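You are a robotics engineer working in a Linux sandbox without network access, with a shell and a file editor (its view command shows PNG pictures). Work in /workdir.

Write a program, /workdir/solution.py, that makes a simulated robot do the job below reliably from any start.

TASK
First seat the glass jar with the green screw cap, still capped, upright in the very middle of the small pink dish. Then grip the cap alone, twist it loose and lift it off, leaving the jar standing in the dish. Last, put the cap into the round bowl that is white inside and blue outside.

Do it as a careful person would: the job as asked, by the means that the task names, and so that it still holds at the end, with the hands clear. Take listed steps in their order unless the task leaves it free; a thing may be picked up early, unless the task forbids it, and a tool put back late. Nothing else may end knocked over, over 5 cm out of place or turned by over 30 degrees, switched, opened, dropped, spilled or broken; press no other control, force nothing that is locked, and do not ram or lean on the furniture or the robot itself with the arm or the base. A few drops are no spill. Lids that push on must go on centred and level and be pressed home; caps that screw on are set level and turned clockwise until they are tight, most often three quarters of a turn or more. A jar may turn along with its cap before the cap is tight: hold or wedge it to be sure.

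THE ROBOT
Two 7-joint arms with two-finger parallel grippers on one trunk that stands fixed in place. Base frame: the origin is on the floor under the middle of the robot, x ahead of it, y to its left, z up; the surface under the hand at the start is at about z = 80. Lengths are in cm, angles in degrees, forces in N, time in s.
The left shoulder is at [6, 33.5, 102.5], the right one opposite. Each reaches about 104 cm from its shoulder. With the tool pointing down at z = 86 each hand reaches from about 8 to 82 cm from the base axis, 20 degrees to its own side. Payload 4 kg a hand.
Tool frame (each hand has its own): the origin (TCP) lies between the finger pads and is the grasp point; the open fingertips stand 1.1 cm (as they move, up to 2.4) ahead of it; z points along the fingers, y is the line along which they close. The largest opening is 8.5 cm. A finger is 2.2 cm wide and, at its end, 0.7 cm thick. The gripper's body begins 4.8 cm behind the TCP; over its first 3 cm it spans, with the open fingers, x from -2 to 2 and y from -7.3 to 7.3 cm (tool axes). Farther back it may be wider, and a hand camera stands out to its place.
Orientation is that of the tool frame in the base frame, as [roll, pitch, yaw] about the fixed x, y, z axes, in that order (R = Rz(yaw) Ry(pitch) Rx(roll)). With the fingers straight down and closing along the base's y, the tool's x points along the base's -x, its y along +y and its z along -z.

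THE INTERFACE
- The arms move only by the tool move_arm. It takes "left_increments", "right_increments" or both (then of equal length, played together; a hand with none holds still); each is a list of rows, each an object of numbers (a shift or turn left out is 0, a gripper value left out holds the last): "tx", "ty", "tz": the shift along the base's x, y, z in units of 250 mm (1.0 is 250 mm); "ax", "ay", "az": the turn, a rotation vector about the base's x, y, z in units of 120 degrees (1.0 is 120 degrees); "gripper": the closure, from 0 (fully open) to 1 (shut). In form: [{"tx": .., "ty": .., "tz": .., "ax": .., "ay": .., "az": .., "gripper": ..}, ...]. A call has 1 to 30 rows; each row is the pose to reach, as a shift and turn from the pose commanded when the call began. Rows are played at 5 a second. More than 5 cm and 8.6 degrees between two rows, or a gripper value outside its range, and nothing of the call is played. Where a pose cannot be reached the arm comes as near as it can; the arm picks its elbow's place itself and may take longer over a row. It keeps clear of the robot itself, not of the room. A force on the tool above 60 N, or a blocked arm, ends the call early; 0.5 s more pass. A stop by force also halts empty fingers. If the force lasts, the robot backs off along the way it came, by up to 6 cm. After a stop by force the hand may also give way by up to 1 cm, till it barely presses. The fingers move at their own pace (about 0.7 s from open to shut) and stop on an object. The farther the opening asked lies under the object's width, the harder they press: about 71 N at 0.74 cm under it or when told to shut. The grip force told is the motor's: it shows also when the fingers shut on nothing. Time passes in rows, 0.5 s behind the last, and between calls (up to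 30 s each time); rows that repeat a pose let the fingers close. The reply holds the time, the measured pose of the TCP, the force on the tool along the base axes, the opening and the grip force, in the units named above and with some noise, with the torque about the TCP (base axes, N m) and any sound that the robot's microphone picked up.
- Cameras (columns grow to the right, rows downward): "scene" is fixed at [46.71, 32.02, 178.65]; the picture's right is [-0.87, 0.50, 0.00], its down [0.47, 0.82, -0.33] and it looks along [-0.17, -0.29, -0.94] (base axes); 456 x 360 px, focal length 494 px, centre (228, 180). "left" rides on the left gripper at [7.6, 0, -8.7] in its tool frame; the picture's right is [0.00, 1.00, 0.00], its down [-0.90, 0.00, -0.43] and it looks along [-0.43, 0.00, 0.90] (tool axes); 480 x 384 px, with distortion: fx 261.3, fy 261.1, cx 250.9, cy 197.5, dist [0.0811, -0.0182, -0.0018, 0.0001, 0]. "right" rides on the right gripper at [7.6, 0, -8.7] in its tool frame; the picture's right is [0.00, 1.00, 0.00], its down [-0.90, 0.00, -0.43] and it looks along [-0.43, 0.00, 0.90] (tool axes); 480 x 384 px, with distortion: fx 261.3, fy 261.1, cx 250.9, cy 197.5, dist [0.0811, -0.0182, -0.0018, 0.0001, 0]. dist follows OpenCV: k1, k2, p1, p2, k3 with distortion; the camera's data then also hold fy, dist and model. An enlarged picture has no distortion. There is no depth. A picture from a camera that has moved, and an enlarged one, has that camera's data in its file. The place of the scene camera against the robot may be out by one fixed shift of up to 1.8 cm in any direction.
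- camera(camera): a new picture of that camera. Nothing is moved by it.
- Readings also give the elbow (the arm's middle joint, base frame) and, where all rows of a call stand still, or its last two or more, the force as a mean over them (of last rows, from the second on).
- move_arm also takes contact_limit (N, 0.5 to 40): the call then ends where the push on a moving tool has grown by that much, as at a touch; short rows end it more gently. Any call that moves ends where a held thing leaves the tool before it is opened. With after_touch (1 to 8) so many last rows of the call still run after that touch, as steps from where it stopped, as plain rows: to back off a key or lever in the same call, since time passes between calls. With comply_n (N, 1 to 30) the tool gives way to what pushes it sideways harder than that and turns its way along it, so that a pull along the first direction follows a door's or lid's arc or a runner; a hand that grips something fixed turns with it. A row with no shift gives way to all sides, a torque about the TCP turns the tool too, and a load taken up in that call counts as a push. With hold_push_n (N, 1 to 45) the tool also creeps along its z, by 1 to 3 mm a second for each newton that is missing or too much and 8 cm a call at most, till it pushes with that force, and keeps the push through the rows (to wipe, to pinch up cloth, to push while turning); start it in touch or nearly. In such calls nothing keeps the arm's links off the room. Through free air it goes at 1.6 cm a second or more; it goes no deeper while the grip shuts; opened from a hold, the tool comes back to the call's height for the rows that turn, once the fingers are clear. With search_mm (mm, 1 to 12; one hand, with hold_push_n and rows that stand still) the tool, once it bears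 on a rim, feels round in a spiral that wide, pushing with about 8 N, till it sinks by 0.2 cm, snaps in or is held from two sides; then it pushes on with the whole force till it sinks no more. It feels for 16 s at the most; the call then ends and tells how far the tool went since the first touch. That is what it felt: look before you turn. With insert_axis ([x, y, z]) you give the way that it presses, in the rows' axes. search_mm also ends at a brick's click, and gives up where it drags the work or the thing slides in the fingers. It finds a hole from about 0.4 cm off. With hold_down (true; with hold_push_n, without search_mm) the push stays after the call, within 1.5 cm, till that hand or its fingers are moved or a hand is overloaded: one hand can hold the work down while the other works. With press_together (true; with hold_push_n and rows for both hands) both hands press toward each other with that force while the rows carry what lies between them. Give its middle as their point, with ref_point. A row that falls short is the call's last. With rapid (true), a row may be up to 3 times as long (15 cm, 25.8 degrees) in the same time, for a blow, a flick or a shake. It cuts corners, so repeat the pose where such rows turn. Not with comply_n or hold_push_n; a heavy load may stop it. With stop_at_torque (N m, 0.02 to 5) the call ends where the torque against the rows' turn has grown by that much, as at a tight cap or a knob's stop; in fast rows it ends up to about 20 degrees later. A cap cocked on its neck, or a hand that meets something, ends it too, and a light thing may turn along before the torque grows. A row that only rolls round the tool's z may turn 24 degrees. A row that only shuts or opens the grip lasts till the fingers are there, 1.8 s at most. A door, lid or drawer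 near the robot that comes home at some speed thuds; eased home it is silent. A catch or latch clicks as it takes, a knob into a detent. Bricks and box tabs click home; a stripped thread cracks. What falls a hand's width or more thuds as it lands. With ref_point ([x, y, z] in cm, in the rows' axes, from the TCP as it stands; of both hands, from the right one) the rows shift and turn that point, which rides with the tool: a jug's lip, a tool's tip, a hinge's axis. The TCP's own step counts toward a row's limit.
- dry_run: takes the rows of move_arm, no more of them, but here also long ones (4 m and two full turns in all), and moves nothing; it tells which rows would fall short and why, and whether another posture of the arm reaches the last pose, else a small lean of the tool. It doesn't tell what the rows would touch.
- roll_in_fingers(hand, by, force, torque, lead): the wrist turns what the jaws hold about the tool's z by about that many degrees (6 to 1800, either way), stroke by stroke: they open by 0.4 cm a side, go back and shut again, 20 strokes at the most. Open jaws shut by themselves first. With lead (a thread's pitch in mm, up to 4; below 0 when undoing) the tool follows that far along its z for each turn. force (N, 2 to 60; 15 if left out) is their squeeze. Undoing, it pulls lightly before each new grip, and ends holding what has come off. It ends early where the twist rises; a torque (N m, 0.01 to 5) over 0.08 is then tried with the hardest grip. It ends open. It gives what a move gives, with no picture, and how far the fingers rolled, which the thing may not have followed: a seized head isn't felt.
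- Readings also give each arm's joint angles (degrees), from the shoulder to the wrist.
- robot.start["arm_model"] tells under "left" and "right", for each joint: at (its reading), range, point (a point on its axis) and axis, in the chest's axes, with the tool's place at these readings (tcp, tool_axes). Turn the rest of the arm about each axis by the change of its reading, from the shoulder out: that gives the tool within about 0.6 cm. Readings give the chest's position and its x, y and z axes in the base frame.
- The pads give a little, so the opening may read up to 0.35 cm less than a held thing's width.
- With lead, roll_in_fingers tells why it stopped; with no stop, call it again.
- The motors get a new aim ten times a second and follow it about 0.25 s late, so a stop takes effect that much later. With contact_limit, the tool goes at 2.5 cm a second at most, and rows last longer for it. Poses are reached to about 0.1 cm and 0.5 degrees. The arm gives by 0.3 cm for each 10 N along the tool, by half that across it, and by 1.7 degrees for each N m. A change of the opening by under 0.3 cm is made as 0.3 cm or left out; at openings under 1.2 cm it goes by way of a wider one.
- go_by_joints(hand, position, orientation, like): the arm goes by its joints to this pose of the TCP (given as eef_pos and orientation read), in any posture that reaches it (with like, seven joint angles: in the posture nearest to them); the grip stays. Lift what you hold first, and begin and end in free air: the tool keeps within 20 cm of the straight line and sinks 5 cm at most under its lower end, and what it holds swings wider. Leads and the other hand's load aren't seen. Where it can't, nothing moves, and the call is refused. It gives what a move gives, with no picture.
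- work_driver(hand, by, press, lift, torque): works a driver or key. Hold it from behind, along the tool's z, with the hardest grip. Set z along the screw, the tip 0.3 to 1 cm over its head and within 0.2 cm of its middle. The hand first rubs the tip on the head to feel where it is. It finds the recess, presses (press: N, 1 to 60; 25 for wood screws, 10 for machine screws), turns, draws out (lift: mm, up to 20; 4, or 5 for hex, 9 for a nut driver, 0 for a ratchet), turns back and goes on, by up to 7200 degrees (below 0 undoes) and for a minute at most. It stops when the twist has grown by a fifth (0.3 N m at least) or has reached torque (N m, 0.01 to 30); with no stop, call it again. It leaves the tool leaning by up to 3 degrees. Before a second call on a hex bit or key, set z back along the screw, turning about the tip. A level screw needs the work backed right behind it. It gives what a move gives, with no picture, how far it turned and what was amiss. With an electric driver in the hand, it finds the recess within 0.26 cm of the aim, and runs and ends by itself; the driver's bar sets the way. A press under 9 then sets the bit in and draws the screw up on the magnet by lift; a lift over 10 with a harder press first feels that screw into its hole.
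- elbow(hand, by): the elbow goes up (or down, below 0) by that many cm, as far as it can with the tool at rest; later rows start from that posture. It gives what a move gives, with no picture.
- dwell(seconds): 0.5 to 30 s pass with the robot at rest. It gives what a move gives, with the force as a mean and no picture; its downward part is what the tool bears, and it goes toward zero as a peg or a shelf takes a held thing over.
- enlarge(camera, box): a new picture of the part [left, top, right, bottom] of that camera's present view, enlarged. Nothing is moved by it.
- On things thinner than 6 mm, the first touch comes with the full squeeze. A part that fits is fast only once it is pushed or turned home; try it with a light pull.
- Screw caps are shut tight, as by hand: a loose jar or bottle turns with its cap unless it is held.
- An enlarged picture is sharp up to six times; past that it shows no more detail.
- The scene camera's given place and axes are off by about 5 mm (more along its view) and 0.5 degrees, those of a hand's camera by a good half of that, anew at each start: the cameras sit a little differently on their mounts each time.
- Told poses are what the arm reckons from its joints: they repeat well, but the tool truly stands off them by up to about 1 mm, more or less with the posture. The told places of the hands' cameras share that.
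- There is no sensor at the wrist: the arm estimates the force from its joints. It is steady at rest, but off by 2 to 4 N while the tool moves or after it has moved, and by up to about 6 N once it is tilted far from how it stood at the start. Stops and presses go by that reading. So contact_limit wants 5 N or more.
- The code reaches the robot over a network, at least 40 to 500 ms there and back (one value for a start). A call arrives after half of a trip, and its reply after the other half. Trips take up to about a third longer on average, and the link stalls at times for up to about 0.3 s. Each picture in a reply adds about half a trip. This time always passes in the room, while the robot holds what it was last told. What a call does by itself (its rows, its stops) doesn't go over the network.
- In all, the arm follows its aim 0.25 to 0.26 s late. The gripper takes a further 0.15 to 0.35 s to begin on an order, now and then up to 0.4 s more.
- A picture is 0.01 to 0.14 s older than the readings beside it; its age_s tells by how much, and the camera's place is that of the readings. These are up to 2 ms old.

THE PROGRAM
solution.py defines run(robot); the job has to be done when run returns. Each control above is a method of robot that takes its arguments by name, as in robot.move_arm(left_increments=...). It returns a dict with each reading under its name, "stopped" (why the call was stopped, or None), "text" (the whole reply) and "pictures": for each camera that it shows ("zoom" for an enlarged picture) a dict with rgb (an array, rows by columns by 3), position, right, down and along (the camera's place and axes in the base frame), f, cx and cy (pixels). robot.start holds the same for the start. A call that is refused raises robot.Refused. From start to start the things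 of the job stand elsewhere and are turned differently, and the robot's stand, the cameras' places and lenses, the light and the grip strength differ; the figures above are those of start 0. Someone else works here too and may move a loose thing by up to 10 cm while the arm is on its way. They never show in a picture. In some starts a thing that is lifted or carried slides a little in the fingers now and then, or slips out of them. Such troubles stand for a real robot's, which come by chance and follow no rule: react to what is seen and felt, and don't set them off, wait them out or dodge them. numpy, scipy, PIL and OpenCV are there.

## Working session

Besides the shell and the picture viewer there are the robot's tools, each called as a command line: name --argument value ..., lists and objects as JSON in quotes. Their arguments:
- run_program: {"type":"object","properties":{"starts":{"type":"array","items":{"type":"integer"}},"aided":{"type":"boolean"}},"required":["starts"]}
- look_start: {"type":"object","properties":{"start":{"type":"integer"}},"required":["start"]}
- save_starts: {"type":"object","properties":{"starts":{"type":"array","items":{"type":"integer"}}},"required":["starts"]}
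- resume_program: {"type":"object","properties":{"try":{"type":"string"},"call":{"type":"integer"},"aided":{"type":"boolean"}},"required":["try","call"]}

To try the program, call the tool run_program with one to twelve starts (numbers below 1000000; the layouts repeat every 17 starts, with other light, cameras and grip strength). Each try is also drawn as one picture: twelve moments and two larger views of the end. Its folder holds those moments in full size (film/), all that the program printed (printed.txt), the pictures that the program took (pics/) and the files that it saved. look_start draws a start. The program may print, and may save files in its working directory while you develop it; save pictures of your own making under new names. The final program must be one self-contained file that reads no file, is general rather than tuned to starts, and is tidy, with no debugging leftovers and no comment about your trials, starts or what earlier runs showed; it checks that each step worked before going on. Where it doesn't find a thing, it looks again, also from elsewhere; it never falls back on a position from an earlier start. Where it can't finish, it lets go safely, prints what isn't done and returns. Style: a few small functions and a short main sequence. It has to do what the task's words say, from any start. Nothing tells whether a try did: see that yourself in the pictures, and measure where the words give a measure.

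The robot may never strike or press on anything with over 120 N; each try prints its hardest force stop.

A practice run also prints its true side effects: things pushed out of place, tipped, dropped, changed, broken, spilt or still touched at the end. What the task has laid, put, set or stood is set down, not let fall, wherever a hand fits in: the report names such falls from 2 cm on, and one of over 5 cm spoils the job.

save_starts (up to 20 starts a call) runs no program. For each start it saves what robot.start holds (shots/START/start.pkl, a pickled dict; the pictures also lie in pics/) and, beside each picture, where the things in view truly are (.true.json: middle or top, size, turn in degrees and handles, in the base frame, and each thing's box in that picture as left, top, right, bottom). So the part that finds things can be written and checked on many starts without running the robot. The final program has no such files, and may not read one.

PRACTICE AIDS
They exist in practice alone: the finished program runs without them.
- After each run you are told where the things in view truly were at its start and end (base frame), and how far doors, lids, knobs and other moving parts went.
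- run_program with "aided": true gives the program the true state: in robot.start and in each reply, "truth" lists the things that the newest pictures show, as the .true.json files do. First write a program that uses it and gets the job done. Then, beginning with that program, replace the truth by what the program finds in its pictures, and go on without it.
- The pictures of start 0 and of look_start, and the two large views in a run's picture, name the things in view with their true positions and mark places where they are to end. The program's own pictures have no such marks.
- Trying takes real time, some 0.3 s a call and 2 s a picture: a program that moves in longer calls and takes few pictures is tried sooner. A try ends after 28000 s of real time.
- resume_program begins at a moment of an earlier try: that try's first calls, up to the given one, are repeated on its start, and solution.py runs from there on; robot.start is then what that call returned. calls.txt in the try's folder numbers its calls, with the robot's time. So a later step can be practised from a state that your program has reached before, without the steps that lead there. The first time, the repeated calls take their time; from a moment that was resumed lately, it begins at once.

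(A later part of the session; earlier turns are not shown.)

run_program --starts '[2,3,10,13]' --aided true

```text
start 2: the program ran to its end; ended at 264 s after 151 calls; force stops 0; side effects: none; picture: runs/016_start2/film.png
truly, at the start (base frame, cm): mint jar middle [39.6, 5.2, 85.4], turned 11.0 degrees; jewellery dish top [44.1, 21.9, 80.3], turned -17.0 degrees; lid middle [39.6, 5.2, 90.4], turned 11.0 degrees; cereal bowl top [60.6, -12.2, 80.8], turned 107.0 degrees; jewellery dish middle [44.1, 21.9, 80.9], turned -17.0 degrees; calculator minus key middle [42.3, 32.9, 82.4], slid to -0.0 (shut 0.0, open 0.2); calculator plus key middle [39.1, 32.9, 82.4], slid to -0.0 (shut 0.0, open 0.2); arcade game left button middle [43.5, -32.0, 88.2], slid to -0.0 (shut 0.0, open 0.3); calculator times key middle [45.5, 32.9, 82.4], slid to -0.0 (shut 0.0, open 0.2); calculator divide key middle [48.7, 32.9, 82.4], slid to -0.0 (shut 0.0, open 0.2); calculator three key middle [42.3, 36.3, 82.4], slid to -0.0 (shut 0.0, open 0.2); calculator equals key middle [39.1, 36.3, 82.4], slid to -0.0 (shut 0.0, open 0.2); cereal bowl middle [60.6, -12.2, 83.4], turned 107.0 degrees; calculator six key middle [45.5, 36.3, 82.4], slid to -0.0 (shut 0.0, open 0.2); calculator nine key middle [48.7, 36.3, 82.4], slid to -0.0 (shut 0.0, open 0.2); calculator two key middle [42.3, 39.7, 82.4], slid to -0.0 (shut 0.0, open 0.2)
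truly, at the end (base frame, cm): mint jar middle [44.3, 21.9, 85.8], turned 11.0 degrees; lid middle [60.8, -12.2, 81.5], turned -163.0 degrees; cereal bowl top [60.5, -12.1, 80.8], turned 107.0 degrees; arcade game right button middle [43.5, -36.5, 88.2], slid to -0.0 (shut 0.0, open 0.3); arcade game left button middle [43.5, -32.0, 88.2], slid to -0.0 (shut 0.0, open 0.3); arcade game start button middle [43.5, -44.0, 88.2], slid to -0.0 (shut 0.0, open 0.3); arcade game fire button middle [43.5, -51.5, 88.2], slid to -0.0 (shut 0.0, open 0.3); arcade game middle [52.5, -42.0, 101.3], turned -90.0 degrees; calculator clear key middle [39.1, 43.1, 82.4], slid to -0.0 (shut 0.0, open 0.2); calculator zero key middle [39.1, 39.7, 82.4], slid to -0.0 (shut 0.0, open 0.2); arcade game switch middle [37.0, -52.0, 83.7], turned to -0.0 degrees (shut 0.0, open 50.0); calculator equals key middle [39.1, 36.3, 82.4], slid to -0.0 (shut 0.0, open 0.2); calculator plus key middle [39.1, 32.9, 82.4], slid to -0.0 (shut 0.0, open 0.2); calculator one key middle [42.3, 43.1, 82.4], slid to -0.0 (shut 0.0, open 0.2); calculator two key middle [42.3, 39.7, 82.4], slid to -0.0 (shut 0.0, open 0.2); calculator three key middle [42.3, 36.3, 82.4], slid to -0.0 (shut 0.0, open 0.2)
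truly, parts that move: calculator minus key slides from 0 (shut) to 2 (open) mm: -0 at the start, -0 to -0 on the way, -0 at the end; calculator plus key slides from 0 (shut) to 2 (open) mm: -0 at the start, -0 to -0 on the way, -0 at the end; arcade game left button slides from 0 (shut) to 3 (open) mm: -0 at the start, -0 to -0 on the way, -0 at the end; calculator times key slides from 0 (shut) to 2 (open) mm: -0 at the start, -0 to -0 on the way, -0 at the end; calculator divide key slides from 0 (shut) to 2 (open) mm: -0 at the start, -0 to -0 on the way, -0 at the end; calculator three key slides from 0 (shut) to 2 (open) mm: -0 at the start, -0 to -0 on the way, -0 at the end; calculator equals key slides from 0 (shut) to 2 (open) mm: -0 at the start, -0 to -0 on the way, -0 at the end; calculator six key slides from 0 (shut) to 2 (open) mm: -0 at the start, -0 to -0 on the way, -0 at the end
Trying again: the jar did not come down on the floor of the dish
Trying again: the jar did not come down on the floor of the dish
Done: the open jar stands in the dish and its cap lies in the bowl.

start 3: the program ran to its end; ended at 286 s after 177 calls; force stops 1, the hardest at 60 N; side effects: none; picture: runs/016_start3/film.png
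truly, at the start (base frame, cm): mint jar middle [44.8, 13.7, 85.4], turned 43.0 degrees; jewellery dish top [26.2, 22.1, 80.3], turned -172.0 degrees; lid middle [44.8, 13.7, 90.4], turned 43.0 degrees; cereal bowl top [50.4, -10.0, 80.8], turned 180.0 degrees; calculator divide key middle [38.7, 32.9, 82.4], slid to -0.0 (shut 0.0, open 0.2); calculator nine key middle [38.7, 36.3, 82.4], slid to -0.0 (shut 0.0, open 0.2); calculator times key middle [35.5, 32.9, 82.4], slid to -0.0 (shut 0.0, open 0.2); calculator eight key middle [38.7, 39.7, 82.4], slid to -0.0 (shut 0.0, open 0.2); calculator six key middle [35.5, 36.3, 82.4], slid to -0.0 (shut 0.0, open 0.2); calculator five key middle [35.5, 39.7, 82.4], slid to -0.0 (shut 0.0, open 0.2); calculator minus key middle [32.3, 32.9, 82.4], slid to -0.0 (shut 0.0, open 0.2); calculator middle [37.0, 38.0, 81.1], turned -90.0 degrees; calculator seven key middle [38.7, 43.1, 82.4], slid to -0.0 (shut 0.0, open 0.2); calculator three key middle [32.3, 36.3, 82.4], slid to -0.0 (shut 0.0, open 0.2); calculator two key middle [32.3, 39.7, 82.4], slid to -0.0 (shut 0.0, open 0.2); calculator four key middle [35.5, 43.1, 82.4], slid to -0.0 (shut 0.0, open 0.2)
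truly, at the end (base frame, cm): mint jar middle [26.3, 22.1, 85.8], turned 64.0 degrees; lid middle [26.3, 22.1, 91.1], turned -14.0 degrees; cereal bowl top [50.4, -10.0, 80.8], turned 180.0 degrees; jewellery dish middle [26.2, 22.1, 80.9], turned -172.0 degrees; calculator plus key middle [29.1, 32.9, 82.4], slid to -0.0 (shut 0.0, open 0.2); calculator minus key middle [32.3, 32.9, 82.4], slid to -0.0 (shut 0.0, open 0.2); calculator times key middle [35.5, 32.9, 82.4], slid to -0.0 (shut 0.0, open 0.2); calculator equals key middle [29.1, 36.3, 82.4], slid to -0.0 (shut 0.0, open 0.2); calculator three key middle [32.3, 36.3, 82.4], slid to -0.0 (shut 0.0, open 0.2); calculator divide key middle [38.7, 32.9, 82.4], slid to -0.0 (shut 0.0, open 0.2); calculator six key middle [35.5, 36.3, 82.4], slid to -0.0 (shut 0.0, open 0.2); calculator zero key middle [29.1, 39.7, 82.4], slid to -0.0 (shut 0.0, open 0.2); calculator two key middle [32.3, 39.7, 82.4], slid to -0.0 (shut 0.0, open 0.2); calculator nine key middle [38.7, 36.3, 82.4], slid to -0.0 (shut 0.0, open 0.2); calculator five key middle [35.5, 39.7, 82.4], slid to -0.0 (shut 0.0, open 0.2); calculator middle [37.0, 38.0, 81.1], turned -90.0 degrees
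truly, parts that move: calculator divide key slides from 0 (shut) to 2 (open) mm: -0 at the start, -0 to -0 on the way, -0 at the end; calculator nine key slides from 0 (shut) to 2 (open) mm: -0 at the start, -0 to -0 on the way, -0 at the end; calculator times key slides from 0 (shut) to 2 (open) mm: -0 at the start, -0 to -0 on the way, -0 at the end; calculator eight key slides from 0 (shut) to 2 (open) mm: -0 at the start, -0 to -0 on the way, -0 at the end; calculator six key slides from 0 (shut) to 2 (open) mm: -0 at the start, -0 to -0 on the way, -0 at the end; calculator five key slides from 0 (shut) to 2 (open) mm: -0 at the start, -0 to -0 on the way, -0 at the end; calculator minus key slides from 0 (shut) to 2 (open) mm: -0 at the start, -0 to -0 on the way, -0 at the end; calculator seven key slides from 0 (shut) to 2 (open) mm: -0 at the start, -0 to -0 on the way, -0 at the end
Trying again: the jar is not in the middle of the dish
Trying again: the jar did not come down on the floor of the dish
Trying again: the cap is not where it was expected
Trying again: the jar is not in the middle of the dish
Not done: stopped in row 8 (left hand): the force on the tool passed its limit at 60 N (the readings are from after the stop); the commanded pose is now the measured one

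start 10: the program ran to its end; ended at 201 s after 103 calls; force stops 0; side effects: none; picture: runs/016_start10/film.png
truly, at the start (base frame, cm): mint jar middle [49.2, 0.2, 85.4], turned 129.0 degrees; jewellery dish top [32.8, 21.0, 80.3], turned -94.0 degrees; lid middle [49.2, 0.2, 90.4], turned 129.0 degrees; cereal bowl top [57.4, -15.3, 80.8], turned 9.0 degrees; jewellery dish middle [32.8, 21.0, 80.9], turned -94.0 degrees; calculator divide key middle [43.7, 32.9, 82.4], slid to -0.0 (shut 0.0, open 0.2); calculator times key middle [40.5, 32.9, 82.4], slid to -0.0 (shut 0.0, open 0.2); calculator minus key middle [37.3, 32.9, 82.4], slid to -0.0 (shut 0.0, open 0.2); calculator plus key middle [34.1, 32.9, 82.4], slid to -0.0 (shut 0.0, open 0.2); arcade game left button middle [38.5, -32.0, 88.2], slid to -0.0 (shut 0.0, open 0.3); calculator nine key middle [43.7, 36.3, 82.4], slid to -0.0 (shut 0.0, open 0.2); calculator six key middle [40.5, 36.3, 82.4], slid to -0.0 (shut 0.0, open 0.2); arcade game middle [47.5, -42.0, 101.3], turned -90.0 degrees; calculator three key middle [37.3, 36.3, 82.4], slid to -0.0 (shut 0.0, open 0.2); calculator equals key middle [34.1, 36.3, 82.4], slid to -0.0 (shut 0.0, open 0.2); calculator middle [42.0, 38.0, 81.1], turned -90.0 degrees
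truly, at the end (base frame, cm): mint jar middle [32.7, 20.9, 85.8], turned -145.0 degrees; lid middle [57.5, -15.4, 81.5], turned 175.0 degrees; cereal bowl top [57.4, -15.3, 80.8], turned 9.0 degrees; arcade game right button middle [38.5, -36.5, 88.2], slid to -0.0 (shut 0.0, open 0.3); arcade game left button middle [38.5, -32.0, 88.2], slid to -0.0 (shut 0.0, open 0.3); arcade game start button middle [38.5, -44.0, 88.2], slid to -0.0 (shut 0.0, open 0.3); arcade game middle [47.5, -42.0, 101.3], turned -90.0 degrees; arcade game fire button middle [38.5, -51.5, 88.2], slid to -0.0 (shut 0.0, open 0.3); calculator clear key middle [34.1, 43.1, 82.4], slid to -0.0 (shut 0.0, open 0.2); calculator zero key middle [34.1, 39.7, 82.4], slid to -0.0 (shut 0.0, open 0.2); calculator equals key middle [34.1, 36.3, 82.4], slid to -0.0 (shut 0.0, open 0.2); arcade game switch middle [32.0, -52.0, 83.7], turned to -0.0 degrees (shut 0.0, open 50.0); calculator one key middle [37.3, 43.1, 82.4], slid to -0.0 (shut 0.0, open 0.2); calculator two key middle [37.3, 39.7, 82.4], slid to -0.0 (shut 0.0, open 0.2); calculator plus key middle [34.1, 32.9, 82.4], slid to -0.0 (shut 0.0, open 0.2); calculator three key middle [37.3, 36.3, 82.4], slid to -0.0 (shut 0.0, open 0.2)
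truly, parts that move: calculator divide key slides from 0 (shut) to 2 (open) mm: -0 at the start, -0 to -0 on the way, -0 at the end; calculator times key slides from 0 (shut) to 2 (open) mm: -0 at the start, -0 to -0 on the way, -0 at the end; calculator minus key slides from 0 (shut) to 2 (open) mm: -0 at the start, -0 to -0 on the way, -0 at the end; calculator plus key slides from 0 (shut) to 2 (open) mm: -0 at the start, -0 to -0 on the way, -0 at the end; arcade game left button slides from 0 (shut) to 3 (open) mm: -0 at the start, -0 to -0 on the way, -0 at the end; calculator nine key slides from 0 (shut) to 2 (open) mm: -0 at the start, -0 to -0 on the way, -0 at the end; calculator six key slides from 0 (shut) to 2 (open) mm: -0 at the start, -0 to -0 on the way, -0 at the end; calculator three key slides from 0 (shut) to 2 (open) mm: -0 at the start, -0 to -0 on the way, -0 at the end
Done: the open jar stands in the dish and its cap lies in the bowl.

start 13: the program ran to its end; ended at 209 s after 99 calls; force stops 0; side effects: none; picture: runs/016_start13/film.png
truly, at the start (base frame, cm): mint jar middle [30.8, -6.6, 85.4], turned 113.0 degrees; jewellery dish top [56.1, 9.8, 80.3], turned -160.0 degrees; lid middle [30.8, -6.6, 90.4], turned 113.0 degrees; cereal bowl top [48.7, -6.8, 80.8], turned -99.0 degrees; arcade game middle [47.5, -42.0, 101.3], turned -90.0 degrees; arcade game left button middle [38.5, -32.0, 88.2], slid to -0.0 (shut 0.0, open 0.3); arcade game right button middle [38.5, -36.5, 88.2], slid to -0.0 (shut 0.0, open 0.3); jewellery dish middle [56.1, 9.8, 80.9], turned -160.0 degrees; arcade game start button middle [38.5, -44.0, 88.2], slid to -0.0 (shut 0.0, open 0.3); cereal bowl middle [48.7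, -6.8, 83.4], turned -99.0 degrees; calculator divide key middle [43.7, 32.9, 82.4], slid to -0.0 (shut 0.0, open 0.2); calculator times key middle [40.5, 32.9, 82.4], slid to -0.0 (shut 0.0, open 0.2); calculator minus key middle [37.3, 32.9, 82.4], slid to -0.0 (shut 0.0, open 0.2); calculator plus key middle [34.1, 32.9, 82.4], slid to -0.0 (shut 0.0, open 0.2); calculator nine key middle [43.7, 36.3, 82.4], slid to -0.0 (shut 0.0, open 0.2); calculator six key middle [40.5, 36.3, 82.4], slid to -0.0 (shut 0.0, open 0.2)
truly, at the end (base frame, cm): mint jar middle [56.0, 9.8, 85.8], turned 131.0 degrees; lid middle [48.8, -6.8, 81.5], turned 68.0 degrees; cereal bowl top [48.7, -6.8, 80.8], turned -99.0 degrees; arcade game right button middle [38.5, -36.5, 88.2], slid to -0.0 (shut 0.0, open 0.3); arcade game left button middle [38.5, -32.0, 88.2], slid to -0.0 (shut 0.0, open 0.3); arcade game start button middle [38.5, -44.0, 88.2], slid to -0.0 (shut 0.0, open 0.3); arcade game middle [47.5, -42.0, 101.3], turned -90.0 degrees; arcade game fire button middle [38.5, -51.5, 88.2], slid to -0.0 (shut 0.0, open 0.3); calculator clear key middle [34.1, 43.1, 82.4], slid to -0.0 (shut 0.0, open 0.2); calculator zero key middle [34.1, 39.7, 82.4], slid to -0.0 (shut 0.0, open 0.2); calculator equals key middle [34.1, 36.3, 82.4], slid to -0.0 (shut 0.0, open 0.2); arcade game switch middle [32.0, -52.0, 83.7], turned to -0.0 degrees (shut 0.0, open 50.0); calculator one key middle [37.3, 43.1, 82.4], slid to -0.0 (shut 0.0, open 0.2); calculator two key middle [37.3, 39.7, 82.4], slid to -0.0 (shut 0.0, open 0.2); calculator plus key middle [34.1, 32.9, 82.4], slid to -0.0 (shut 0.0, open 0.2); calculator three key middle [37.3, 36.3, 82.4], slid to -0.0 (shut 0.0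, open 0.2)
truly, parts that move: arcade game left button slides from 0 (shut) to 3 (open) mm: -0 at the start, -0 to -0 on the way, -0 at the end; arcade game right button slides from 0 (shut) to 3 (open) mm: -0 at the start, -0 to -0 on the way, -0 at the end; arcade game start button slides from 0 (shut) to 3 (open) mm: -0 at the start, -0 to -0 on the way, -0 at the end; calculator divide key slides from 0 (shut) to 2 (open) mm: -0 at the start, -0 to -0 on the way, -0 at the end; calculator times key slides from 0 (shut) to 2 (open) mm: -0 at the start, -0 to -0 on the way, -0 at the end; calculator minus key slides from 0 (shut) to 2 (open) mm: -0 at the start, -0 to -0 on the way, -0 at the end; calculator plus key slides from 0 (shut) to 2 (open) mm: -0 at the start, -0 to -0 on the way, -0 at the end; calculator nine key slides from 0 (shut) to 2 (open) mm: -0 at the start, -0 to -0 on the way, -0 at the end
Done: the open jar stands in the dish and its cap lies in the bowl.
```

```bash
cd /workdir; cat dev/main.py
```

```text
"""Seat the capped jar in the pink dish, twist its cap off and put the cap into the bowl.

Lengths are in cm and angles in degrees, in the base frame. A thing's place is
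[x, y, z of its top, yaw]. A hand's pose is [x, y, z, heading, dip]: the fingers point along
the heading, dip degrees under level; when they point down, the camera is on the heading's side.
"""
from collections import namedtuple

import cv2
import numpy as np
from numpy.linalg import norm
from scipy.spatial.transform import Rotation

# A thing's top is a rounded rectangle (half sizes, corner radius) over a side wall (depth).
Shape = namedtuple("Shape", "name colour half corner depth")
CAP = Shape("cap", "green", (3.05, 3.05), 3.05, 1.5)
DISH = Shape("dish", "pink", (5.5, 4.0), 0.9, 1.0)
BOWL = Shape("bowl", "white", (7.4, 7.4), 7.4, 0.0)

TABLE = 80.0
JAR_TOP, SEATED_TOP = TABLE + 11.1, TABLE + 11.5   # of the cap, with the jar outside and in the dish
DISH_RIM, BOWL_RIM = TABLE + 1.8, TABLE + 6.8
CAP_ON_TABLE, CAP_IN_BOWL = TABLE + 1.5, TABLE + 2.3
LOWEST, CARRY, HOVER, CLEAR, TRAVEL = TABLE + np.array([2.4, 14.7, 17, 23, 32])   # of the TCP
WRIST = 31.0                                       # from the TCP back to the middle of the wrist
LOOKOUTS = np.array([(30, 5), (42, -5), (42, 20), (24, -8), (24, 22)])


class Setback(Exception):
    """A step did not work out."""


# ---------------------------------------------------------------- geometry

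def unit(angle):
    """The level unit vector at an angle, or one row for each of several angles."""
    return np.stack([np.cos(np.radians(angle)), np.sin(np.radians(angle))], -1)


def bearing(vector):
    return np.degrees(np.arctan2(vector[..., 1], vector[..., 0]))


def wrapped(angle, period=360):
    return (angle + period / 2) % period - period / 2


def turned(points, angle):
    return points @ np.array([unit(angle), unit(angle + 90)])


def apart(a, b):
    """The level distance between two places."""
    return norm(np.subtract(a[:2], b[:2]))


def cylinder(xy, radius, heights):
    return np.array([(*xy[:2] + radius * u, z) for u in unit(np.arange(0, 360, 15)) for z in heights])


def tool_rotation(pose):
    return Rotation.from_euler("xyz", [180, pose[4] - 90, pose[3]], degrees=True)


def along_fingers(pose, length):
    return np.add(pose, np.r_[tool_rotation(pose).apply([0, 0, length]), 0, 0])


def path(start, goals, step):
    """Poses at most step apart that lead through the goals, the wrist going straight."""
    wrists = [along_fingers(pose, -WRIST) for pose in (start, *goals)]
    poses = []
    for a, b in zip(wrists, wrists[1:]):
        length = norm((b - a)[:3]) + WRIST * np.radians(norm((b - a)[3:]))
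        poses += list(np.linspace(a, b, int(length / step) + 2)[1:])
    return [along_fingers(pose, WRIST) for pose in poses]


# ---------------------------------------------------------------- finding a shape in a picture

def to_pixels(picture, points):
    """Column and row at which the picture shows these points."""
    rays = points - picture["position"]
    depth = np.maximum(rays @ picture["along"], 0.1)
    x, y = rays @ picture["right"] / depth, rays @ picture["down"] / depth
    k1, k2, p1, p2, k3 = picture.get("dist", np.zeros(5))
    r2 = np.minimum(x * x + y * y, 2.0)
    scale = 1 + r2 * (k1 + r2 * (k2 + r2 * k3))
    u = x * scale + 2 * p1 * x * y + p2 * (r2 + 2 * x * x)
    v = y * scale + 2 * p2 * x * y + p1 * (r2 + 2 * y * y)
    return np.stack([picture["cx"] + picture["f"] * u,
                     picture["cy"] + picture.get("fy", picture["f"]) * v], -1)


def colour_map(picture, colour, blockers):
    """+1 where the picture has the colour, -1 where it has not, NaN behind a convex blocker."""
    rgb = cv2.GaussianBlur(picture["rgb"].astype(np.float32), (0, 0), 0.7) + 4
    red, green, blue = np.log(rgb).transpose(2, 0, 1)
    r, b = red - green, blue - green
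    if colour == "green":
        margins = [-0.22 - r, -0.13 - b, green - np.log(45)]
    elif colour == "pink":
        margins = [b + 0.02, r - 0.05, r + b - 0.14, r - b + 0.1, red - np.log(80)]
    else:
        margins = [0.38 - r + b, r - b + 0.2, 0.2 - abs(r + b), blue - np.median(blue) - 0.2]
    signs = np.clip(np.min(margins, axis=0) / 0.04, -1, 1).astype(np.float32)
    if colour == "pink":   # the dish's rim may shine white
        glare = np.clip((rgb.min(2) - 200) / 20, -1, 1)
        signs = np.maximum(signs, np.minimum(glare, cv2.dilate(signs, np.ones((13, 13)))))
    for body in blockers:
        corners = np.clip(to_pixels(picture, body), -5000, 5000).astype(np.int32)
        cv2.fillConvexPoly(signs, cv2.convexHull(corners), np.nan)
    return signs


def sample(picture, signs, xy, z):
    """The colour map at a grid of points on the level plane of height z."""
    pixels = to_pixels(picture, np.dstack([xy, np.full(xy.shape[:2], z)])).astype(np.float32)
    return cv2.remap(signs, pixels, None, cv2.INTER_LINEAR, borderValue=np.nan)


def grid(centre, half, step=0.25):
    ticks = np.arange(-round(half / step), round(half / step) + 1) * step
    return np.dstack(np.meshgrid(ticks, ticks)) + centre


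def core_point(shape, points):
    """Nearest points of the rectangle which, grown by the corner radius, is the shape."""
    limit = np.array(shape.half) - shape.corner
    return np.clip(points, -limit, limit)


def rough_fit(picture, signs, shape, z, near, reach):
    """The place at which the shape best covers its colour with none of it just around, or None."""
    size = shape.half[0] + 3
    places = grid(near, reach + size)
    view = np.nan_to_num(np.fmin(sample(picture, signs, places, z),
                                 sample(picture, signs, places, z - shape.depth)))
    best_score, best = 1.0, None
    for yaw in range(0, 180, 180 if shape.half[0] == shape.half[1] else 6):
        local = turned(grid(0, size), -yaw)
        gap = norm(local - core_point(shape, local), axis=2) - shape.corner
        score = (cv2.filter2D(view, -1, np.float32(gap < 0))
                 - 3 * cv2.filter2D(np.maximum(view, 0), -1, np.float32(abs(gap - 0.9) < 0.7)))
        score[abs(places - near).max(2) > reach] = 0
        if score.max() > best_score:
            best_score, best = score.max(), np.r_[places.reshape(-1, 2)[score.argmax()], z, yaw]
    return best


def fine_fit(picture, signs, shape, place, free_z):
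    """Lay the shape's top outline on the colour's edge; None if the two do not agree."""
    around = unit(np.arange(0, 360, 3.0)) * (np.array(shape.half) + 1.5)
    core = core_point(shape, around)
    outward = (around - core) / norm(around - core, axis=1, keepdims=True)
    camera = picture["position"]
    pixel = norm(camera - place[:3]) / picture["f"]
    for reach in np.array([0.9, 0.6, 0.4, 0.25, 0.25]) + 2 * pixel:
        normal = turned(outward, place[3])
        arm = turned(core, place[3]) + shape.corner * normal
        steps = np.linspace(-reach, reach, 31)[None, :, None] * normal[:, None]
        across = sample(picture, signs, place[:2] + arm[:, None] + steps, place[2])
        overhang = ((place[:2] + arm - camera[:2]) * normal).sum(1) / (camera[2] - place[2])
        visible = np.isfinite(across).all(1) & (overhang * shape.depth > -0.2)   # no side wall shows
        edge = visible & (across[:, 0] > 0) & (across[:, -1] < 0)
        if edge.sum() < 20:
            return None
        miss = shift = across[edge].mean(1) * reach
        lever = np.radians(arm[:, 0] * normal[:, 1] - arm[:, 1] * normal[:, 0])
        slopes = np.c_[normal, overhang * free_z, lever][edge]
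        for _ in range(6):
            weight = 1 / np.hypot(1, miss / (0.05 + pixel))
            change = np.linalg.lstsq(slopes * weight[:, None], shift * weight, rcond=1e-4)[0]
            miss = shift - slopes @ change
        place = place + change
    agreeing = (abs(miss) < 0.04 * shape.half[0] + pixel).sum()
    return place if agreeing >= max(20, 0.6 * visible.sum()) else None


def find(picture, shape, z, near=(45, 5), reach=32, jar=None, free_z=False):
    """The place of the shape whose top is at height z, or None. The jar may hide a part of it."""
    blockers = picture.get("blockers", [])
    if jar is not None:
        blockers = blockers + [cylinder(jar, 3.8, (jar[2], jar[2] - 11.2))]
    signs = colour_map(picture, shape.colour, blockers)
    place = rough_fit(picture, signs, shape, z, np.array(near[:2], float), reach)
    return None if place is None else fine_fit(picture, signs, shape, place, free_z)


# ---------------------------------------------------------------- a hand

class Hand:
    """One arm with its gripper and camera. Both hands share one dict of the latest readings."""

    def __init__(self, robot, name, readings):
        self.robot, self.name, self.readings = robot, name, readings
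        self.side = 1 if name == "left" else -1
        self.shoulder = np.array([6, 33.5 * self.side])
        self.free_azimuth = 25 if name == "left" else 55   # a free way from the shoulder to the table
        self.mount_error = np.zeros(6)                     # camera's shift and turn (radians), tool axes
        self.shut = False

    def read(self, key):
        return np.array(self.readings[f"{self.name}_{key}"])

    def rotation(self):
        return Rotation.from_euler("xyz", self.read("orientation"), degrees=True)

    def pose(self):
        """The measured pose, its heading wound up as far as the wrist is."""
        position, (x, y, z) = self.read("eef_pos"), self.rotation().as_matrix().T
        wound = self.radial(position) - self.side * self.read("joint angles")[6]
        heading = wound + wrapped(bearing(y) + 90 - wound)
        return np.r_[position, heading, np.degrees(np.arctan2(-z[2], x[2]))]

    def radial(self, place):
        return bearing(place[:2] - self.shoulder)

    def above(self, place, z, turn=0):
        """Fingers down and camera toward the robot, then turned, as far as the wrist allows."""
        heading = np.clip(turn - 180 * self.side, self.radial(place) - 160, self.radial(place) + 160)
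        return np.r_[place[:2], z, heading, 90]

    def tucked(self, azimuth):
        return np.r_[self.shoulder + 20 * unit(azimuth), TRAVEL + 4, azimuth, 90]

    def levelled(self):
        return np.r_[self.shoulder + 48 * unit(self.free_azimuth), TRAVEL + 20, self.free_azimuth, 0]

    def holds(self, low=5.8, high=6.5):
        """Whether the fingers are shut on something of this width: by default, the cap."""
        return self.shut and low < self.read("width") < high

    def play(self, rows, **stops):
        """Play rows of shift and rotation vector; True if they ran to their end."""
        rows = [dict(zip(("tx", "ty", "tz", "ax", "ay", "az"), row))
                for row in (np.array(rows) / [25, 25, 25, 120, 120, 120]).tolist()]
        self.readings.update(self.robot.move_arm(**{f"{self.name}_increments": rows}, **stops))
        return not self.readings["stopped"]

    def follow(self, poses, **stops):
        for first in range(0, len(poses), 20):
            position, undo = self.read("eef_pos"), self.rotation().inv()
            rows = [np.r_[pose[:3] - position, (tool_rotation(pose) * undo).as_rotvec(degrees=True)]
                    for pose in poses[first:first + 20]]
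            if not self.play(rows, **stops):
                return False
        return True

    def move(self, *goals, step=4.0, **stops):
        """Go through the goals in free air."""
        if not self.follow(path(self.pose(), goals, step), **stops):
            raise Setback(self.readings["stopped"])
        if norm(self.read("eef_pos") - goals[-1][:3]) > 1.5:
            raise Setback(f"the {self.name} hand fell short of its goal")

    def rise_to(self, z, step=2.0):
        pose = self.pose()
        if pose[2] < z - 0.5:
            self.move(np.r_[pose[:2], z, pose[3:]], step=step)

    def lower_to(self, z):
        """Go down gently, to this height or to a touch."""
        pose = self.pose()
        self.follow(path(pose, [np.r_[pose[:2], z, pose[3:]]], 0.4), contact_limit=7)

    def nudge(self, up, turn, rows, **stops):
        """Shift up and turn about the vertical from the commanded pose, whatever the load."""
        return self.play(np.linspace(0, [0, 0, up, 0, 0, turn], rows + 1)[1:], **stops)

    def grip(self, closure):
        self.shut = closure == 1
        self.readings.update(self.robot.move_arm(**{f"{self.name}_increments": [{"gripper": closure}]}))

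    def let_go(self):
        """Set down what the hand holds from above, open the fingers and raise them."""
        if self.holds():
            self.lower_to(LOWEST)
        if self.shut:
            self.grip(0.15)
        self.rise_to(CLEAR)
        self.grip(0)

    def stow(self):
        """Draw back from the table and tuck the arm in on its own side."""
        x, y, z, heading, dip = self.pose()
        self.move(np.r_[min(x, 25), y, max(z, TRAVEL), heading, dip],
                  self.tucked(25 if self.side > 0 else -12))

    def swing(self, pose, lift, elbow, wrist):
        """Go by the joints to a pose at the free azimuth, with these bends of the arm."""
        self.readings.update(self.robot.go_by_joints(
            hand=self.name, position=pose[:3].tolist(), orientation=[180, pose[4] - 90, pose[3]],
            like=[-self.side * self.free_azimuth, lift, 0, elbow, 0, wrist, 0]))

    def raise_elbow(self):
        self.readings.update(self.robot.elbow(hand=self.name, by=15))

    def blockers(self):
        """Convex bodies, as points in the tool frame, that stand in the view of the hand's camera."""
        w = self.read("width") / 2
        parts = [(1.4, [(w - 0.15, 2.3), (w + 1.3, 2.3), (w - 0.15, -2.5), (w + 1.8, -2.5)]),
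                 (2.1, [(w - 0.4, -1.6), (w + 3.8, -1.6), (1.0, -6.0), (7.5, -7.0)]),
                 (2.1, [(0, -4.4), (3, -4.4), (0, -8), (3, -8)])]
        fingers = [[(x, side * y, z) for y, z in outline for x in (-half, half)]
                   for half, outline in parts for side in (-1, 1)]
        return fingers + [cylinder(np.zeros(2), 3.5, (0, 2.5))] * bool(self.holds())

    def look(self):
        """A picture of the hand's camera, with its mount corrected and its blockers given."""
        picture, rotation = dict(self.robot.camera(camera=self.name)["pictures"][self.name]), self.rotation()
        shift, turn = rotation.apply(self.mount_error.reshape(2, 3))
        picture["position"] = picture["position"] + shift
        for axis in ("right", "down", "along"):
            picture[axis] = Rotation.from_rotvec(turn).apply(np.array(picture[axis]))
        picture["blockers"] = [self.read("eef_pos") + rotation.apply(body) for body in self.blockers()]
        return picture


# ---------------------------------------------------------------- looking for things

def views(hand):
    """Pictures from where the hand is, from the scene camera and then from the lookouts."""
    yield hand.look()
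    yield hand.robot.camera(camera="scene")["pictures"]["scene"]
    hand.rise_to(CLEAR)
    for lookout in LOOKOUTS:
        hand.move(hand.above(lookout, TRAVEL))
        yield hand.look()


def search(hand, shape, *heights, jar=None):
    """The place of a thing anywhere on the table."""
    for picture in views(hand):
        for z in heights:
            place = find(picture, shape, z, jar=jar)
            if place is not None:
                return place
    raise Setback(f"the {shape.name} is not to be seen")


def spot(picture, shape, last, **options):
    """The present place of a thing, at or near its last one."""
    place = find(picture, shape, last[2], last, 12, **options)
    if place is None:
        raise Setback(f"the {shape.name} is not where it was expected")
    return place


def calibrate(hand, cap):
    """Find how the hand's camera sits on its mount, from several views of the cap."""
    slopes, seen = [], []
    for z, aside, turn in ((CLEAR, 0, 0), (CLEAR, 7, 90), (HOVER, 7, 90), (HOVER, 7, 0), (HOVER, 0, 0)):
        hand.move(hand.above(cap[:2] + (0, aside), z, turn))
        picture, axes = hand.look(), hand.rotation().as_matrix()
        place = spot(picture, CAP, cap)
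        if apart(place, cap) > 2:
            raise Setback("the jar has moved")
        ray = place[:3] - picture["position"]
        onto_plane = np.c_[np.eye(2), -ray[:2] / ray[2]]
        slopes.append(np.c_[np.eye(2), -onto_plane @ axes, -onto_plane @ np.cross(axes.T, ray).T])
        seen.append(place[:2])
    slopes, seen = np.vstack(slopes), np.concatenate(seen)
    restraint = np.diag([0, 0, 0.1, 0.1, 0.1, 6, 6, 6])   # on the cap's place, the shift and the turn
    fit = np.linalg.lstsq(np.r_[slopes, restraint], np.r_[seen, np.zeros(8)], rcond=None)[0]
    if abs(slopes @ fit - seen).max() > 0.25:
        raise Setback("the views of the cap do not agree")
    hand.mount_error = fit[2:]


# ---------------------------------------------------------------- step 1: the jar into the dish

def grip_cap(hand, cap):
    """Come down on the cap, turned as the hand now is, and shut the fingers on it."""
    attitude = hand.pose()[3:]
    for z in (cap[2] + 6, max(cap[2] + 0.3, LOWEST)):
        cap = spot(hand.look(), CAP, cap)
        hand.move(np.r_[cap[:2], hand.pose()[2], attitude])
        hand.move(np.r_[cap[:2], z, attitude], contact_limit=10)
    if apart(spot(hand.look(), CAP, cap), cap) > 0.7:
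        raise Setback("the cap is not between the fingers")
    hand.grip(1)
    if not hand.holds():
        raise Setback("the fingers missed the cap")


def carry(hand, goal, bowl):
    """Carry the jar to this pose, low over the table and round the bowl."""
    hand.rise_to(CARRY, step=1)
    way = np.array(path(hand.pose(), [goal], 2.0))
    offsets = way[:-1, :2] - bowl[:2]
    way[:-1, :2] = bowl[:2] + offsets * np.maximum(1, 13 / norm(offsets, axis=1, keepdims=True))
    hand.move(*way)


def jar_and_dish(hand, top, dish):
    """The places of the jar under the hand and of the dish, from one picture."""
    picture = hand.look()
    jar = spot({**picture, "blockers": []}, CAP, np.r_[hand.pose()[:2], top], free_z=hand.holds())
    return jar, spot(picture, DISH, dish, jar=jar)


def lower_into_dish(hand, dish, bowl):
    """Bring the held jar over the middle of the dish and lower it onto the dish's floor."""
    way = np.full(2, np.inf)
    for _ in range(6):
        if norm(way) > 2:   # the camera sees the dish best from over one of its short sides
            carry(hand, hand.above(dish, CARRY, min(wrapped(dish[3] - 50, 180) + 50, 100)), bowl)
        pose = hand.pose()
        jar, dish = jar_and_dish(hand, pose[2] - 0.3, dish)
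        way = dish[:2] - jar[:2]
        if norm(way) <= 2:
            hand.move(np.r_[pose[:2] + way, pose[2:4], 90], step=1)
        if norm(way) < 0.3:
            hand.lower_to(SEATED_TOP - 1)
            if hand.holds() and jar[2] - (pose[2] - hand.pose()[2]) < SEATED_TOP + 0.7:
                return dish
            break
    raise Setback("the jar did not come down on the floor of the dish")


def seat_jar(hand, free_places):
    """Stand the capped jar in the middle of the dish and tell its place."""
    hand.let_go()
    hand.move(hand.above(LOOKOUTS[0], TRAVEL))
    cap = search(hand, CAP, JAR_TOP)
    dish, bowl = search(hand, DISH, DISH_RIM, jar=cap), search(hand, BOWL, BOWL_RIM, jar=cap)
    if apart(cap, dish) < 6:
        cap[2] = SEATED_TOP
    if apart(cap, dish) > 12 or not free_places:
        free_places.append(cap)
    if not hand.mount_error.any():
        calibrate(hand, cap)
    hand.move(hand.above(cap, CLEAR))
    grip_cap(hand, cap)
    try:
        dish = lower_into_dish(hand, dish, bowl)
    except Setback:
        if hand.holds():
            carry(hand, hand.above(free_places[-1], CARRY), bowl)
        raise
    hand.grip(0)
    hand.rise_to(HOVER)
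    jar, dish = jar_and_dish(hand, SEATED_TOP, dish)
    if apart(jar, dish) > 0.4:
        raise Setback("the jar is not in the middle of the dish")
    return jar


# ---------------------------------------------------------------- step 2: the cap off the jar

def share_work(left, right, jar, bowl):
    """The hand that twists, the hand that holds and its heading, with room enough for both."""
    def merit(choice):
        twister, holder, heading = choice
        usual, middle, span = (-65, 10, 40) if holder is left else (45, 50, 25)
        wrists = jar[:2] - np.outer([29.6, 37.1], unit(heading)) - holder.shoulder
        palm = jar[:2] - np.outer(np.arange(0, 13, 2), unit(heading))
        room = min(66 - apart(jar, twister.shoulder),                             # reach
                   (135 - abs(wrapped(heading + 180 - twister.radial(jar)))) / 3,  # range of the wrist
                   (span - abs(bearing(wrists) - middle).max()) / 3,              # free way for the arm
                   norm(wrists, axis=1).min() - 27,                               # bend of the elbow
                   norm(palm - bowl[:2], axis=1).min() - 13.5)                    # gap to the bowl
        return min(room, 2) - abs(heading - usual) / 50
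    return max([(left, right, heading) for heading in range(0, 90, 2)]
               + [(right, left, heading) for heading in range(-104, -20, 2)], key=merit)


def side_poses(jar, heading):
    """Poses of the holding hand: high up, just before the jar, and round its body."""
    around = along_fingers(np.r_[jar[:2], TABLE + 5.8, heading, 20], -0.5)
    before = along_fingers(around, -8)
    return before + [0, 0, 14, 0, 0], before, around


def hold_jar(hand, jar, heading):
    """Take the seated jar by its body, from the side."""
    high, before, around = side_poses(jar, heading)
    for pose, stops in ((high, {}), (before, {"contact_limit": 15})):
        hand.move(pose, **stops)
        if apart(spot(hand.look(), CAP, jar), jar) > 2:
            raise Setback("the jar has moved")
    hand.move(around, step=1, contact_limit=10)
    hand.grip(1)
    if not hand.holds(6.5, 7.6):
        raise Setback("the fingers missed the jar")


def release_jar(hand, jar, heading):
    """Let go of the jar's body and go back the way the hand came."""
    high, before, _ = side_poses(jar, heading)
    hand.grip(0)
    if hand.pose()[2] < before[2]:
        hand.move(before, step=1)
    hand.move(high, hand.levelled())
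    hand.swing(hand.tucked(hand.free_azimuth), -16, 99, 97)
    hand.stow()


def unscrew(hand, jar, holder_heading):
    """Turn the cap anticlockwise stroke by stroke, till a light pull lifts it off."""
    radial = hand.radial(jar)
    heading = radial + wrapped(holder_heading + 180 - radial)   # the camera over the holding hand
    hand.move(hand.tucked(hand.free_azimuth), np.r_[jar[:2] - 20 * unit(radial), TRAVEL, heading, 90],
              np.r_[jar[:2], CLEAR, heading, 90])
    hand.raise_elbow()
    seen = spot(hand.look(), CAP, jar)
    if apart(seen, jar) > 2:
        raise Setback("the jar has moved")
    if not hand.mount_error.any():
        hand.mount_error[:3] = hand.rotation().inv().apply(jar[:3] - seen[:3])
    hand.grip(0.1)
    hand.move(np.r_[jar[:2], SEATED_TOP + 0.5, heading, 90], step=1, contact_limit=10)
    for stroke in range(10):
        hand.move(np.r_[jar[:2], SEATED_TOP + 0.5 + 0.04 * stroke, heading - 36, 90], step=4.4)
        hand.grip(1)
        if not hand.holds():
            raise Setback("the fingers missed the cap")
        hand.nudge(0.05, 72, 9 if stroke else 16)
        height = hand.pose()[2]
        hand.nudge(0.6, 0, 3)
        if not hand.holds() or (hand.pose()[2] > height + 0.4 and hand.nudge(3, 0, 8, contact_limit=10)):
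            return
        if not hand.holds():
            return
        hand.nudge(-0.5, 0, 2)
        hand.grip(0.1)
    raise Setback("the cap does not come off")


def open_jar(left, right, free_places):
    """Seat the jar, hold it and take its cap off; tell the hand with the cap and the jar's place."""
    right.stow()
    jar = persist(seat_jar, left, free_places)
    left.move(left.above(LOOKOUTS[0], TRAVEL))
    twister, holder, heading = share_work(left, right, jar, search(left, BOWL, BOWL_RIM, jar=jar))
    left.stow()
    holder.move(holder.tucked(holder.free_azimuth))
    holder.swing(holder.levelled(), -18, 128, -20)
    cap_in_hand = False
    try:
        hold_jar(holder, jar, heading)
        unscrew(twister, jar, heading)
        cap_in_hand = twister.holds()
    finally:
        if not cap_in_hand:
            twister.let_go()
        release_jar(holder, jar, heading)
    return twister, jar


# ---------------------------------------------------------------- step 3: the cap into the bowl

def reach_over(hand, place, z, obstacles):
    """A pose over the place from which the hand can go down past these (place, radius) obstacles."""
    outline = np.array([(0, -7), (0, -4), (0, 4), (0, 7), (6, 0), (10, 0)])   # fingers and camera
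    heights = LOWEST + np.array([2, 0, 0, 2, 7, 7])

    def merit(turn):
        points = place[:2] + turned(outline, hand.above(place, z, turn)[3])
        gaps = [norm(points - other[:2], axis=1)[heights < other[2] + 1].min() - radius
                for other, radius in obstacles]
        return min(4, *gaps) - abs(turn + 20) / 40
    lean = np.clip(1.3 * (apart(place, hand.shoulder) - 52), 0, 25)
    return hand.above(place, z, max(range(-90, 91, 10), key=merit)) + [0, 0, 0, 0, lean]


def fetch_cap(hand, jar):
    """Pick the cap up again from where it fell; False if it lies in the bowl."""
    hand.let_go()
    cap = search(hand, CAP, CAP_ON_TABLE, SEATED_TOP)
    bowl = search(hand, BOWL, BOWL_RIM, jar=jar)
    if apart(cap, bowl) < 5:
        return False
    hand.move(reach_over(hand, cap, CLEAR, [(jar, 3.6), (bowl, 7.5)]))
    grip_cap(hand, cap)
    hand.rise_to(CARRY + 1)
    return True


def put_cap_in_bowl(hand, jar):
    """Lay the cap on the floor of the bowl."""
    if not hand.holds() and not fetch_cap(hand, jar):
        return
    hand.raise_elbow()
    bowl = search(hand, BOWL, BOWL_RIM, jar=jar)
    for _ in range(4):
        hand.move(reach_over(hand, bowl, CARRY, [(jar, 3.6)]), step=3)
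        aim, bowl = bowl, spot(hand.look(), BOWL, bowl, jar=jar)
        if apart(aim, bowl) < 0.3:
            break
    hand.lower_to(CAP_IN_BOWL + 0.9)
    if hand.pose()[2] > CAP_IN_BOWL + 2.5:
        hand.rise_to(CARRY)
        raise Setback("the cap did not come down to the floor of the bowl")
    hand.grip(0.2)
    hand.let_go()
    picture = hand.look()
    if apart(spot(picture, CAP, np.r_[bowl[:2], CAP_IN_BOWL]), bowl) > 4:
        raise Setback("the cap is not in the bowl")


# ---------------------------------------------------------------- the job

def persist(step, *args, tries=4):
    """Do a step, beginning it anew after a setback."""
    for tries_left in reversed(range(tries)):
        try:
            return step(*args)
        except Setback as setback:
            if not tries_left:
                raise
            print("Trying again:", setback)


def run(robot):
    readings = dict(robot.start)
    left, right = Hand(robot, "left", readings), Hand(robot, "right", readings)
    try:
        twister, jar = persist(open_jar, left, right, [], tries=2)
        persist(put_cap_in_bowl, twister, jar)
        twister.move(twister.above(jar, CLEAR))
        twister.look()
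        twister.stow()
        print("Done: the open jar stands in the dish and its cap lies in the bowl.")
    except (Setback, robot.Refused) as setback:
        print("Not done:", setback)
        left.let_go()
        right.let_go()
```

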